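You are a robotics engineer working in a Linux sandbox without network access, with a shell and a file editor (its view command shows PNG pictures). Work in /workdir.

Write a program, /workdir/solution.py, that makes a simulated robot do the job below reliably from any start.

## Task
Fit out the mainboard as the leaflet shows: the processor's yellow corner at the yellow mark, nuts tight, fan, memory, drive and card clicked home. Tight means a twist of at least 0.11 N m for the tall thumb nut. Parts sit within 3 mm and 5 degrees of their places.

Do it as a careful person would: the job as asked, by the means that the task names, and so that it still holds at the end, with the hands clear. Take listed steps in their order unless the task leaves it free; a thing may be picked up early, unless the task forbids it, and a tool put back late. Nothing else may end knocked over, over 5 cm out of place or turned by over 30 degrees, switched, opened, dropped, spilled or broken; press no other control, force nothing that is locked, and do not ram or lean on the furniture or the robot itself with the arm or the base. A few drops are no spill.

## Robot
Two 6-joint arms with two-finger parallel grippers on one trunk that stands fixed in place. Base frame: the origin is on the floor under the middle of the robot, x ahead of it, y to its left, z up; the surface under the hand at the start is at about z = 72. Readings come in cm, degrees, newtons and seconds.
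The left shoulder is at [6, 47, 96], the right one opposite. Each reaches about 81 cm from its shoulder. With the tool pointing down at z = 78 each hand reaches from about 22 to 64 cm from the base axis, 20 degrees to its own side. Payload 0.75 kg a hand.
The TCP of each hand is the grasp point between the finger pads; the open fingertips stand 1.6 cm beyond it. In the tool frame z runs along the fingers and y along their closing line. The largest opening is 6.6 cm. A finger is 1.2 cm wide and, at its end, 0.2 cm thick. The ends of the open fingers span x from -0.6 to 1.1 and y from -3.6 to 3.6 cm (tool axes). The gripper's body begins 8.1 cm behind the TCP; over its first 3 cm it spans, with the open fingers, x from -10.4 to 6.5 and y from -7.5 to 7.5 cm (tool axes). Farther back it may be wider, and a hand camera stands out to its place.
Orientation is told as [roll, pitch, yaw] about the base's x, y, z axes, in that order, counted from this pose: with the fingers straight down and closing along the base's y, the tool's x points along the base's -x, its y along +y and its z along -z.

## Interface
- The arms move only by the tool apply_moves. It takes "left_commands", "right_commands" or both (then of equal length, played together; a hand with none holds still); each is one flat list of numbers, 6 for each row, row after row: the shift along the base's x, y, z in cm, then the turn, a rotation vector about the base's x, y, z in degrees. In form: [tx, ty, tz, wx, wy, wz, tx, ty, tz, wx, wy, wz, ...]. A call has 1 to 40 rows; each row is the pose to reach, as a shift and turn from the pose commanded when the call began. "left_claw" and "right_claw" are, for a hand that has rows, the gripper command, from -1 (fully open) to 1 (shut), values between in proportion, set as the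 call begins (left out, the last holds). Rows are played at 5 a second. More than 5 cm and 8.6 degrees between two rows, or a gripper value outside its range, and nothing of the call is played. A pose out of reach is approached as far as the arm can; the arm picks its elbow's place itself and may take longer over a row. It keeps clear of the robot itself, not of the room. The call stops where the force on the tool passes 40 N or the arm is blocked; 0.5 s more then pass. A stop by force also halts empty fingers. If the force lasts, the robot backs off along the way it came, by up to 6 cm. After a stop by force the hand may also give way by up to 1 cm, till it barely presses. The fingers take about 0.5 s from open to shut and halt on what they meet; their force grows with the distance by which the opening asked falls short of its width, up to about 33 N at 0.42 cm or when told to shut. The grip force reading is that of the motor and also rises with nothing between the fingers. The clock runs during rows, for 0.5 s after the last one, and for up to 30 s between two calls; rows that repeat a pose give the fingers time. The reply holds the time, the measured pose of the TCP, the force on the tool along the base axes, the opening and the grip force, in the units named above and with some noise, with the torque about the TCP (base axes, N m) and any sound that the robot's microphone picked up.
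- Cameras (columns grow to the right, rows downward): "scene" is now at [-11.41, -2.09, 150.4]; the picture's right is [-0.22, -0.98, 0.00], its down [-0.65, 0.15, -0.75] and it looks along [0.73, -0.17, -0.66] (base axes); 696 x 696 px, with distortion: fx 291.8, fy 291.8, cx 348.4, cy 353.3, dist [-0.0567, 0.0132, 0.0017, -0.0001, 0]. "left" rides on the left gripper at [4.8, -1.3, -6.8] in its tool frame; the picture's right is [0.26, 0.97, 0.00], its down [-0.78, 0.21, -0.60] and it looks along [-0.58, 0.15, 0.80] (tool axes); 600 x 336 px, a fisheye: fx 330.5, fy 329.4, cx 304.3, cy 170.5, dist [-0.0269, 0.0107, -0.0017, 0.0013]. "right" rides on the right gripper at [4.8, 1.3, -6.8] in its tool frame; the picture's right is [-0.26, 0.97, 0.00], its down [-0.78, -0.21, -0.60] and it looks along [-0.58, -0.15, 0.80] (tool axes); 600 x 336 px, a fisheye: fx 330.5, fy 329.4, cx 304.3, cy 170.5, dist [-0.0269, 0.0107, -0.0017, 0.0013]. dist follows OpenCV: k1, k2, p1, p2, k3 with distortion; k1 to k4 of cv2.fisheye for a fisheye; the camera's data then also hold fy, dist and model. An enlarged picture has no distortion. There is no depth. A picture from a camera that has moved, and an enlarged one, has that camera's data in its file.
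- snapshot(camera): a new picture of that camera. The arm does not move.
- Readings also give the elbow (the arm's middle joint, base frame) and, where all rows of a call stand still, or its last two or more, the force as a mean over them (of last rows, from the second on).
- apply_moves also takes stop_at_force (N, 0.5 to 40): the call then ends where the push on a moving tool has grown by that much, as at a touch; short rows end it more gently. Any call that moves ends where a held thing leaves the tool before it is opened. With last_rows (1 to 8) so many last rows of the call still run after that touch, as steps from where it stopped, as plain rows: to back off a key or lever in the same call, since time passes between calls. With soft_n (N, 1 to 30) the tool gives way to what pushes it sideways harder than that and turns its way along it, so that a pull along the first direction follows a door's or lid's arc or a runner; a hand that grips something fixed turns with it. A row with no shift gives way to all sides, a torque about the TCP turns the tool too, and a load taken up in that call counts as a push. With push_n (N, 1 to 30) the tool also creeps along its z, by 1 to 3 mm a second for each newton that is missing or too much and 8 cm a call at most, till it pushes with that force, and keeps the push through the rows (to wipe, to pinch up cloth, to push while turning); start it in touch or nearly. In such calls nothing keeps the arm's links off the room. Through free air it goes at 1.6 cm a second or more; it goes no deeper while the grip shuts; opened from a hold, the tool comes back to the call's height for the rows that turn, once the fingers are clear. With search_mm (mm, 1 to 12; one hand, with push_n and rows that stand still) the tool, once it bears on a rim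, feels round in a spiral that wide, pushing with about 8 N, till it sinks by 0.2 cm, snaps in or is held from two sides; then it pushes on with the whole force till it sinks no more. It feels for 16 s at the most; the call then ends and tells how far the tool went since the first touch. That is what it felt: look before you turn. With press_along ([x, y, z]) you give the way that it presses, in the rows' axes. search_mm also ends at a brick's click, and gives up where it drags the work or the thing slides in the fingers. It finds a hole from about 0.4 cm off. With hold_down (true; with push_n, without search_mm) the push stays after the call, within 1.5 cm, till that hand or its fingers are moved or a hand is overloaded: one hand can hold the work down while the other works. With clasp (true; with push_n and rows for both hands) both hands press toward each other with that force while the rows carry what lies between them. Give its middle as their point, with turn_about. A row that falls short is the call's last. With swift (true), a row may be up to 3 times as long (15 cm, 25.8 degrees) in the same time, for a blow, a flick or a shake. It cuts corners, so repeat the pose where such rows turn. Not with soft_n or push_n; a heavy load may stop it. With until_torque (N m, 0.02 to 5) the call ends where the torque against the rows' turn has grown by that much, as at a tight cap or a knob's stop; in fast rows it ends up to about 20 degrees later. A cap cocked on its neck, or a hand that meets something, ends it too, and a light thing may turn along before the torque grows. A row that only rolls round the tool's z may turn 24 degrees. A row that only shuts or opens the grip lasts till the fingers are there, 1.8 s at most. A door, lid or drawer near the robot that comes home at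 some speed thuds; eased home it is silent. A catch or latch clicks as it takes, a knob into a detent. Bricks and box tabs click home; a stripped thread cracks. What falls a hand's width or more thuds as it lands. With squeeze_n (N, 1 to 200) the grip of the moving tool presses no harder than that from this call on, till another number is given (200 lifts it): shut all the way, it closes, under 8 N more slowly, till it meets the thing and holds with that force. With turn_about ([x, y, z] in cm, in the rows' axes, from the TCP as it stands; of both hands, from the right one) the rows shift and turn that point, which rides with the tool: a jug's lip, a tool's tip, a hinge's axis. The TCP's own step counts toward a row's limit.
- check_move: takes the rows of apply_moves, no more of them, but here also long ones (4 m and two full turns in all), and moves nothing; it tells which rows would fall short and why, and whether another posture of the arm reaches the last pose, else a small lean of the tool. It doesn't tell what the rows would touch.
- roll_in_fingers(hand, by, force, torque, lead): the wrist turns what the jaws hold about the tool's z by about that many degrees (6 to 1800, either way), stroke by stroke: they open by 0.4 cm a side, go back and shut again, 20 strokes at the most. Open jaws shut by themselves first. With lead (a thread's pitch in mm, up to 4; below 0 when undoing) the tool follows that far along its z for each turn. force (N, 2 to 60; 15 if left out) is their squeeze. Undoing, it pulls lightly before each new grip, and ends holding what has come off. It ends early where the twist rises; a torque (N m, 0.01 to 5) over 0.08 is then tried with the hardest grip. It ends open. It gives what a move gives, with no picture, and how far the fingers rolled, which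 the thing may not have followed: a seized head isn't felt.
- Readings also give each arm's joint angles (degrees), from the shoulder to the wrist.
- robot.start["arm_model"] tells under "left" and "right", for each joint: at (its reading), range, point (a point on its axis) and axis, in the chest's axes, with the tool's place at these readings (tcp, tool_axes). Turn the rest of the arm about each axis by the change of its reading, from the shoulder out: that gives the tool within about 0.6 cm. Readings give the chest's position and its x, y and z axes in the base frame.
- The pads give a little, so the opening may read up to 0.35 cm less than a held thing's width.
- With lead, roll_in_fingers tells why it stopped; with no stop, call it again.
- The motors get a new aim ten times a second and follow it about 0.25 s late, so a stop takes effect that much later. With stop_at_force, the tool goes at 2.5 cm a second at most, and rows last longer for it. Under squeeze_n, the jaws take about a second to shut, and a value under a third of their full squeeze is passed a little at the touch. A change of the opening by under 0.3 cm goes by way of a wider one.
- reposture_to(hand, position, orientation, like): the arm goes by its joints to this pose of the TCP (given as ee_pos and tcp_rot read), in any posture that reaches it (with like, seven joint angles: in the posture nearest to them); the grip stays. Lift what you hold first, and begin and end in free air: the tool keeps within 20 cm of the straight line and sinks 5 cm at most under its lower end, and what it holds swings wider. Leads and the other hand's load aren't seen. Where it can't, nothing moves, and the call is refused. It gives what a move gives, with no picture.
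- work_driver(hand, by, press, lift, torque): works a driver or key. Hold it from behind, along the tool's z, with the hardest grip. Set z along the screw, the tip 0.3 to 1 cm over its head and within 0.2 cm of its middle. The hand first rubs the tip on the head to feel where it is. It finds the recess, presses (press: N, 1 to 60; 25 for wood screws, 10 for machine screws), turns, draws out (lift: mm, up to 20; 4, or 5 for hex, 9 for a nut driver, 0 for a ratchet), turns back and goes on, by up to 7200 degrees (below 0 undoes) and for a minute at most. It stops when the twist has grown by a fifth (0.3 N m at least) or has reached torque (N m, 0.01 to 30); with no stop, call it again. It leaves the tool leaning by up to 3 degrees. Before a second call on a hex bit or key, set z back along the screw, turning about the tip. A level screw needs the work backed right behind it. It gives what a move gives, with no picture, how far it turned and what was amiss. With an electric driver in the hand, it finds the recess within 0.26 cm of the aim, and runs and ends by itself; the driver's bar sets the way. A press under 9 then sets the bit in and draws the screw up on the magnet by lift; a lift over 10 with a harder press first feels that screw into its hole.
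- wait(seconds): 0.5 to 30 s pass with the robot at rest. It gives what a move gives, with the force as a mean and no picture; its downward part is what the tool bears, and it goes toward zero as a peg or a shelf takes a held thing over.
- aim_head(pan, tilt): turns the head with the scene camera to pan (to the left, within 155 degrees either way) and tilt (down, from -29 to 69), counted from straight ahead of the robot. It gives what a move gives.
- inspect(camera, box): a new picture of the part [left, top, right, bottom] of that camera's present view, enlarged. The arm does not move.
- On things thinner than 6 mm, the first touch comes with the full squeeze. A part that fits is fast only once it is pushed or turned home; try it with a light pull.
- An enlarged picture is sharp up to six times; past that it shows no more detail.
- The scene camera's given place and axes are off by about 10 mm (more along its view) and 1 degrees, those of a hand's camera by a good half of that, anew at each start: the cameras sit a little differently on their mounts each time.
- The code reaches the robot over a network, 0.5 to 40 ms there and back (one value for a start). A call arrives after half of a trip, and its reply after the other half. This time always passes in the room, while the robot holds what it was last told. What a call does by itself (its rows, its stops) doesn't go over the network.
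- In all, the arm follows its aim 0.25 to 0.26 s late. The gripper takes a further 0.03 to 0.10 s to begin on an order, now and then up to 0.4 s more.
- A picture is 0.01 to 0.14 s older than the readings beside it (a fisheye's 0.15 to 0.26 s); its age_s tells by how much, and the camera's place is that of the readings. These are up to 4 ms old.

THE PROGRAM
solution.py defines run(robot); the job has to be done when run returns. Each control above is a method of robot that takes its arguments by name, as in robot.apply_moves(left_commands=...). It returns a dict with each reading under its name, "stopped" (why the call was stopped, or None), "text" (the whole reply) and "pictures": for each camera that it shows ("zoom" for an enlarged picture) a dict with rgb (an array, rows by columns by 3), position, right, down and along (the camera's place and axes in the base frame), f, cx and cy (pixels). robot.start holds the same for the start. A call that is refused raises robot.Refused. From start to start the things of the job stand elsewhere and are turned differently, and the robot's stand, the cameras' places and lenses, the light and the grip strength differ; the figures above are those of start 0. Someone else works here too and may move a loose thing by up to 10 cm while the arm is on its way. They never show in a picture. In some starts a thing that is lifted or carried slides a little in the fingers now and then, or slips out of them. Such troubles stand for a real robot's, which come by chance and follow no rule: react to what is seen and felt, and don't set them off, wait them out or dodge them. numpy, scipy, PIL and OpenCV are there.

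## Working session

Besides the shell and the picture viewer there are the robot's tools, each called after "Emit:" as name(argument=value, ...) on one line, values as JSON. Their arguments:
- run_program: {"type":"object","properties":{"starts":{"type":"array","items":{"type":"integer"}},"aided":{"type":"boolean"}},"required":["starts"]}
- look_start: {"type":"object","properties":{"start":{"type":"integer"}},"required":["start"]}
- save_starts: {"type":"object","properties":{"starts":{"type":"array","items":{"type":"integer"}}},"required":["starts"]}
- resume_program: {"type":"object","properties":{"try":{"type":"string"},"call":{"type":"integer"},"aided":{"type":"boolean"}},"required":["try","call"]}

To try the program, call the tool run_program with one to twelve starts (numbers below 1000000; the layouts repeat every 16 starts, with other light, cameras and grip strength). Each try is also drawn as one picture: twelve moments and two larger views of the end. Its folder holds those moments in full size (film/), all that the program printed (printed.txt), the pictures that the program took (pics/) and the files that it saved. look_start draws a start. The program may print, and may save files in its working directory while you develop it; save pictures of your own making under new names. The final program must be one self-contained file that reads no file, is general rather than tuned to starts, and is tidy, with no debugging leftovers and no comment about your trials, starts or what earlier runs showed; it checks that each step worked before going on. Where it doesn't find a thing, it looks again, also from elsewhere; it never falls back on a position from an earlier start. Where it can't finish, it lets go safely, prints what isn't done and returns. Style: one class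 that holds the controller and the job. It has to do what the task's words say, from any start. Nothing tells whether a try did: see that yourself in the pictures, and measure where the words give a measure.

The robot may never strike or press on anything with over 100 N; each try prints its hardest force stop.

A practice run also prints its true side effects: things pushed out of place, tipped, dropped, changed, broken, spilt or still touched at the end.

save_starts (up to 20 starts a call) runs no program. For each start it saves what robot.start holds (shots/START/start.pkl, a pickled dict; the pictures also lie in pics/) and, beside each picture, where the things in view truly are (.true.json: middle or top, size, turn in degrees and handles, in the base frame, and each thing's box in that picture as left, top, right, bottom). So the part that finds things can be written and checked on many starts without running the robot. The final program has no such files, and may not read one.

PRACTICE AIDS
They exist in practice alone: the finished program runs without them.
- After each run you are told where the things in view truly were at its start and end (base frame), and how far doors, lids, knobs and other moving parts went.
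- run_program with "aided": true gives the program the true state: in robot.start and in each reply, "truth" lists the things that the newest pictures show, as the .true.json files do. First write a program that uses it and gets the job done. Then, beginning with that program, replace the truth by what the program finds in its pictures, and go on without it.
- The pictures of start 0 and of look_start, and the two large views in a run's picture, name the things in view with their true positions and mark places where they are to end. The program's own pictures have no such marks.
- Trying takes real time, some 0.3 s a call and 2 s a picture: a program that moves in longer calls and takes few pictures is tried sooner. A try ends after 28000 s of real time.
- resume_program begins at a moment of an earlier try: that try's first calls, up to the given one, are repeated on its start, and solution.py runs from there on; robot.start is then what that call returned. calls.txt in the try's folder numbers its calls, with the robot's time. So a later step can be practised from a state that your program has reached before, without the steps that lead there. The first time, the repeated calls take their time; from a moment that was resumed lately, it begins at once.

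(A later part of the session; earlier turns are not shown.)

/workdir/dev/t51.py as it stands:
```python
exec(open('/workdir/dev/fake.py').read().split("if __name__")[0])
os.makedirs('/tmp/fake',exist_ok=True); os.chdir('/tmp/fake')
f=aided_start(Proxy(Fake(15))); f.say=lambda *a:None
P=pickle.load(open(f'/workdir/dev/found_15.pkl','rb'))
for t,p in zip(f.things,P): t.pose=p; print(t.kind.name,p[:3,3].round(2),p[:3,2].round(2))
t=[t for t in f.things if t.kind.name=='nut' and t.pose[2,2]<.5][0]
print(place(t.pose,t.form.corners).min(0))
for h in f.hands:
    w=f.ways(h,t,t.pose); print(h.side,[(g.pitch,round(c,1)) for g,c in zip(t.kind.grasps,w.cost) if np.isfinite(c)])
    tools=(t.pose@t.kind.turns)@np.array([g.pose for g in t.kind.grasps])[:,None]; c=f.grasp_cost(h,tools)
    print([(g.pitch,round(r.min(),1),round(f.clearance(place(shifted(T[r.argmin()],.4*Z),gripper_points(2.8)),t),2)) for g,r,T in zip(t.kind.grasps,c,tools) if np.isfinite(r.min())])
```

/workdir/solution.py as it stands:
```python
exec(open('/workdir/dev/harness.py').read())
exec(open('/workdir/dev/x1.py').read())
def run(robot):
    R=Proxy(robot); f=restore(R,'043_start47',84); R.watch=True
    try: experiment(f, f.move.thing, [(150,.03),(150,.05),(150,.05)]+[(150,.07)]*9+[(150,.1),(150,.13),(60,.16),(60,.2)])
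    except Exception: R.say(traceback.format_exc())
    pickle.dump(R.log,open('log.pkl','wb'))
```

```bash
cd /workdir; export OMP_NUM_THREADS=1 OPENBLAS_NUM_THREADS=1; python dev/t51.py; grep -v "    follow" runs/043_start47/log.txt | sed -n '/^\[623/,$p' | cut -c1-200 | head -24; grep -E "found" runs/043_start47/log.txt | head -12; cat dev/fake.py
```

```text
processor [-3.32 19.02  2.24] [-0.01 -0.    1.  ]
heatsink [-7.04 41.84  0.8 ] [0.03 0.15 0.99]
nut [-7.87 32.14  1.2 ] [0. 0. 1.]
nut [-8.17 28.63  1.2 ] [0. 0. 1.]
nut [-10.78  24.23   1.2 ] [0. 0. 1.]
nut [-15.64  17.79   0.58] [0.05 1.   0.09]
fan [ 5.26 19.03  1.21] [-0. -0.  1.]
stick [-10.32 -23.49   1.2 ] [0. 0. 1.]
stick [ -5.33 -23.49   1.2 ] [0. 0. 1.]
drive [ -7.83 -35.01   1.2 ] [0. 0. 1.]
card [  4.25 -24.51   1.2 ] [0. 0. 1.]
[-16.33  17.75   0.  ]
left [(np.int64(0), np.float64(10.9)), (np.int64(0), np.float64(10.8))]
[(-115, np.float64(0.7), np.float64(-0.41)), (-110, np.float64(0.6), np.float64(-0.4)), (-105, np.float64(0.5), np.float64(-0.4)), (-100, np.float64(0.4), np.float64(-0.4)), (-95, np.float64(0.3), np.float64(-0.38)), (-90, np.float64(0.2), np.float64(-0.33)), (-85, np.float64(0.4), np.float64(-0.28)), (-80, np.float64(0.7), np.float64(-0.33)), (-75, np.float64(0.9), np.float64(-0.46)), (-70, np.float64(1.0), np.float64(-0.52)), (-65, np.float64(1.1), np.float64(-0.5)), (-60, np.float64(1.1), np.float64(-0.49)), (-55, np.float64(1.1), np.float64(-0.48)), (-50, np.float64(1.1), np.float64(-0.53)), (-45, np.float64(1.4), np.float64(-0.59)), (-40, np.float64(2.1), np.float64(-0.52)), (-35, np.float64(4.0), np.float64(-1.82)), (-30, np.float64(4.4), np.float64(-2.92)), (30, np.float64(4.4), np.float64(-0.65)), (35, np.float64(4.0), np.float64(-0.59)), (40, np.float64(2.0), np.float64(-0.6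)), (45, np.float64(1.4), np.float64(-0.53)), (50, np.float64(1.1), np.float64(-0.47)), (55, np.float64(1.1), np.float64(-0.48)), (60, np.float64(1.1), np.float64(-0.5)), (65, np.float64(1.0), np.float64(-0.51)), (70, np.float64(1.0), np.float64(-0.5)), (75, np.float64(0.9), np.float64(-0.45)), (80, np.float64(0.7), np.float64(-0.33)), (85, np.float64(0.4), np.float64(-0.28)), (90, np.float64(0.2), np.float64(-0.33)), (95, np.float64(0.2), np.float64(-0.38)), (100, np.float64(0.2), np.float64(-0.4)), (105, np.float64(0.3), np.float64(-0.4)), (110, np.float64(0.3), np.float64(-0.4)), (115, np.float64(0.4), np.float64(-0.41)), (np.int64(0), np.float64(0.3), np.float64(0.41)), (np.int64(0), np.float64(0.3), np.float64(0.53))]
right []
[(115, np.float64(12.5), np.float64(-0.13))]
[623 1255s] screw 0 [0.   0.13]
[623 1255s] checkpoint nut
[623 1255s] PLAN nut left inf pitch -115 0 skew 0.0 True False
[623 1255s] MISHAP no hand can get at the nut
[624 1258s] took over [ 0.01 -0.06 -1.22 -0.1   1.41  0.  ]
[625 1259s] took over [ 0.17 -0.71  0.02 -0.14  0.03  0.1 ]
[629 1264s] check nut 0.23
[629 1264s] check fan 0.31
[629 1264s] check stick 0.33
[629 1264s] check stick 0.33
[629 1264s] check drive 0.42
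[629 1264s] check card 0.27
[629 1264s] PLAN nut left inf pitch -115 0 skew 0.0 True False
[629 1264s] MISHAP no hand can get at the nut
[630 1269s] took over [-0.1  -0.11 -1.3  -0.1   1.51  0.  ]
[631 1270s] took over [-0.11 -0.49 -0.01  0.09  0.18  0.  ]
[635 1271s] check nut 0.21
[635 1271s] check fan 0.29
[635 1271s] check stick 0.32
[635 1271s] check stick 0.32
[635 1271s] check drive 0.41
[635 1271s] check card 0.26
[635 1271s] PLAN nut left inf pitch -115 0 skew 0.0 True False
[635 1271s] MISHAP no hand can get at the nut
[7 6s] found [-3.33 19.02  2.23] [ 0.06 -0.34 -0.21]
[7 6s] found [-7.03 41.84  0.79] [ -3.92   9.37 114.07]
[7 6s] found [-7.87 32.13  1.2 ] [-0.09 -0.01  0.06]
[7 6s] found [-8.17 28.63  1.2 ] [-0.08  0.01  0.25]
[7 6s] found [-10.79  24.23   1.2 ] [0.   0.   0.93]
[7 6s] found [-15.58  17.82   0.45] [-62.06  64.23  71.31]
[7 6s] found [ 5.26 19.03  1.21] [ 0.05 -0.11 -0.08]
[7 6s] found [ -5.31 -23.5    1.2 ] [ -0.    -0.   -90.02]
exec(open('/workdir/dev/harness.py').read())
class Fake:
    """kinematic stand-in, no pictures"""
    Refused=RuntimeError
    def __init__(s,k):
        s.start=pickle.load(open(f'/workdir/shots/{k}/start.pkl','rb')); s.start['truth']=truth_of(k); s.r=dict(s.start); s.r['text']=''; s.r['stopped']=None; s.cmd={h:tool_of(s.r,h) for h in ('left','right')}; s.t=0
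    def apply_moves(s,**k):
        n=0
        for h in s.cmd:
            if h+'_commands' in k:
                rows=np.reshape(k[h+'_commands'],(-1,6)); n=len(rows); P=[s.cmd[h]]+[nudge(s.cmd[h],r) for r in rows]
                d=np.array([step_to(b,a) for a,b in zip(P,P[1:])]); m=3 if k.get('swift') else 1
                assert np.linalg.norm(d[:,:3],axis=1).max()<5*m and np.linalg.norm(d[:,3:],axis=1).max()<8.6*m,d
                s.cmd[h]=P[-1]; s.r[h+'_ee_pos']=P[-1][:3,3]; s.r[h+'_tcp_rot']=Rotation.from_matrix(P[-1][:3,:3]@DOWN).as_euler('xyz',degrees=True)
        s.t+=n*.2+.5; s.r['time_s']=s.t; return dict(s.r)
    def reposture_to(s,**k): return dict(s.r)
    def snapshot(s,camera): return dict(pictures={camera:s.start['pictures'][camera]|dict(rgb=np.zeros((336,600,3)))})
    def inspect(s,camera,box): return dict(pictures={'zoom':s.start['pictures'][camera]|dict(rgb=np.zeros((336,600,3)))})
if __name__=='__main__':
    os.makedirs('/tmp/fake',exist_ok=True); os.chdir('/tmp/fake'); exec(open('/workdir/solution.py').read()); r=Fake(int(sys.argv[1])); run(r); print(r.t)
```

```bash
cd /workdir; for f in runs/0[34]*/log.txt; do grep -v "    follow" $f | awk -v f=$f '/PLAN (fan|stick|drive|card)/{k=$4; p=1} /PLAN (nut|heat|proc)/{p=0} p && /(down [0-9]|heard|sits|search_mm|felt|sank|MISHAP)/{print substr(f,6,11), k, $0}' | cut -c1-190; done
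```

```text
031_start3/ fan [354 665s] apply_moves ['heard: snap']
031_start3/ fan [354 665s] down 1 [ 0.01 -0.05 -0.02  0.12 -0.07  0.1 ] [-1.1, 0.1, 5.0]
031_start3/ fan [358 669s] sits [ 0.04  0.06  0.01  0.45  0.28 -0.08]
031_start3/ stick [372 702s] down 1 [-0.11 -0.04 -0.11 -0.39  0.1  -0.  ] [-0.4, -0.6, 7.2]
031_start3/ stick [373 704s] apply_moves ['heard: snap']
031_start3/ stick [373 704s] down 8 [ 0.08 -0.03 -0.05 -0.02 -0.09 -0.01] [-1.3, -0.5, 14.0]
031_start3/ stick [377 709s] sits [0.01 0.3  0.06 4.4  0.09 0.18]
031_start3/ stick [390 736s] apply_moves ['heard: snap']
031_start3/ stick [390 736s] down 1 [ 0.   -0.07  0.   -0.13 -0.16 -0.1 ] [3.3, 3.5, 9.5]
031_start3/ stick [394 741s] sits [-0.    0.1   0.03  1.55 -0.05  0.07]
031_start3/ drive [407 768s] down 1 [-0.03 -0.09  0.04 -0.08 -0.01  0.09] [-4.7, -6.8, 4.5]
031_start3/ drive [408 769s] down 8 [-0.    0.01  0.02 -0.01  0.01 -0.1 ] [1.6, 1.8, 4.7]
031_start3/ drive [409 772s] apply_moves ['heard: snap']
031_start3/ drive [409 772s] down 15 [ 0.03  0.06  0.08 -0.04 -0.18 -0.09] [2.4, 2.2, 13.6]
031_start3/ drive [413 777s] sits [-0.01  0.05 -0.18  0.2   0.26 -1.13]
031_start3/ card [428 811s] down 1 [-0.01  0.11 -0.18  0.05 -0.16  0.15] [0.1, -1.4, 3.3]
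031_start3/ card [429 812s] apply_moves ['heard: snap']
031_start3/ card [429 812s] down 8 [ 0.08 -0.07  0.03 -0.04  0.02 -0.1 ] [-0.3, 0.5, 10.8]
031_start3/ card [433 818s] sits [ 0.11 -0.63 -0.52 -1.33 -2.11  0.22]
040_start33 card [48 110s] apply_moves ['heard: snap']
040_start33 card [48 110s] down 1 [-0.04  0.23 -0.07  0.43  0.06 -0.13] [7.6, -11.4, 10.4]
040_start33 card [52 114s] sits [-0.03 -0.1   0.08 -0.09  0.6  -0.28]
041_start34 card [54 124s] apply_moves ['heard: snap']
041_start34 card [54 124s] down 1 [-0.03  0.22 -0.06  0.42  0.07 -0.1 ] [5.0, -8.0, 6.1]
041_start34 card [58 129s] sits [ 0.06 -0.09  0.09 -0.15 -0.5   0.27]
043_start32 fan [583 1168s] down 1 [-0.03  0.03 -0.15  0.22  0.04  0.01] [-8.0, 9.8, 6.4]
043_start32 fan [603 1214s] down 1 [-0.11 -0.03 -0.06  0.05  0.18 -0.08] [2.2, -0.2, 4.8]
043_start32 fan [604 1215s] apply_moves ['heard: snap']
043_start32 fan [604 1215s] down 8 [ 0.02  0.02  0.02  0.02 -0.02 -0.  ] [5.4, 2.8, 10.3]
043_start32 fan [608 1219s] sits [ 0.06  0.05 -0.04  0.05  1.02  0.18]
043_start32 stick [623 1254s] down 1 [-0.07 -0.06 -0.4  -0.24  0.3  -0.08] [5.2, 2.2, 15.0]
043_start32 stick [624 1256s] down 8 [-0.02 -0.01 -0.41 -0.1   0.23  0.01] [-8.5, -4.1, 18.9]
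043_start32 stick [625 1261s] apply_moves ['the right tool went since the first touch: [-0.13, -0.07, -0.28]', 'heard: snap', 'stopped in row 3 (right hand): it sank and bears again, or is h
043_start32 stick [628 1264s] apply_moves ['heard: pop']
043_start32 stick [630 1266s] sits [-0.13  0.37  0.04 -4.92  0.13 -0.14]
043_start32 stick [644 1294s] apply_moves ['heard: snap']
043_start32 stick [644 1294s] down 1 [-0.02 -0.06 -0.03 -0.09  0.3  -0.05] [-10.9, -4.2, 6.0]
043_start32 stick [648 1298s] sits [-0.07 -0.01  0.05 -0.93 -0.03  0.05]
043_start32 drive [662 1325s] down 1 [-0.06  0.03  0.02  0.06  0.19 -0.13] [0.0, 0.7, 6.6]
043_start32 drive [663 1327s] apply_moves ['heard: snap']
043_start32 drive [663 1327s] down 8 [ 0.05  0.01  0.06  0.02 -0.04 -0.02] [-4.5, -3.6, -1.4]
043_start32 drive [667 1331s] sits [ 0.02 -0.04 -0.08 -0.2   0.51  0.79]
043_start32 card [675 1346s] MISHAP stopped in row 9 (right hand): the held thing left the tool; the commanded pose is now the measured one
043_start32 card [682 1352s] MISHAP no hand can get at the card
043_start32 card [688 1361s] MISHAP no hand can get at the card
043_start32 card [694 1364s] MISHAP no hand can get at the card
043_start32 card [700 1367s] MISHAP no hand can get at the card
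043_start49 fan [832 1605s] down 1 [-0.12 -0.03 -0.01  0.37  0.16 -0.28] [4.1, -2.5, 4.2]
043_start49 fan [833 1607s] apply_moves ['heard: snap']
043_start49 fan [833 1607s] down 8 [-0.02 -0.04  0.07  0.1   0.05 -0.02] [8.0, -7.6, 4.2]
043_start49 fan [834 1608s] apply_moves ['heard: pop']
043_start49 fan [837 1611s] sits [0.08 0.1  0.12 0.18 1.18 0.2 ]
043_start49 stick [854 1648s] apply_moves ['heard: snap']
043_start49 stick [854 1648s] down 1 [ 0.07 -0.1   0.02  0.09  0.01  0.08] [-9.9, -7.6, 5.4]
043_start49 stick [858 1652s] sits [-0.08  0.03  0.11 -0.92  0.16 -0.06]
043_start49 stick [874 1685s] down 1 [-0.05 -0.07 -0.31 -0.09  0.2  -0.1 ] [-5.6, -3.1, 11.1]
043_start49 stick [875 1686s] down 8 [-0.02 -0.03 -0.29 -0.17  0.21 -0.03] [4.1, 3.9, 19.9]
043_start49 stick [876 1688s] down 15 [ 0.02  0.02 -0.27  0.08  0.05 -0.11] [1.1, 0.0, 23.3]
043_start49 stick [877 1691s] down 22 [ 0.05  0.05 -0.17  0.11  0.09 -0.17] [3.2, 2.7, 27.1]
043_start49 stick [877 1691s] MISHAP the stick doesn't go home
043_start49 stick [886 1705s] down 1 [-0.12 -0.04 -0.32 -0.17  0.26 -0.13] [-0.6, 0.5, 12.4]
043_start49 stick [887 1707s] down 8 [ 0.   -0.02 -0.3  -0.09  0.12 -0.02] [0.7, 0.5, 19.9]
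043_start49 stick [888 1709s] down 15 [ 0.06  0.01 -0.21 -0.21  0.14 -0.05] [4.1, 4.9, 26.1]
043_start49 stick [889 1711s] down 22 [ 0.    0.01 -0.14 -0.1   0.11 -0.07] [4.8, 4.5, 28.3]
043_start49 stick [889 1711s] MISHAP the stick doesn't go home
043_start49 stick [894 1722s] down 1 [-0.1  -0.01  0.07 -0.19  0.54 -0.05] [4.8, 0.8, 6.2]
```

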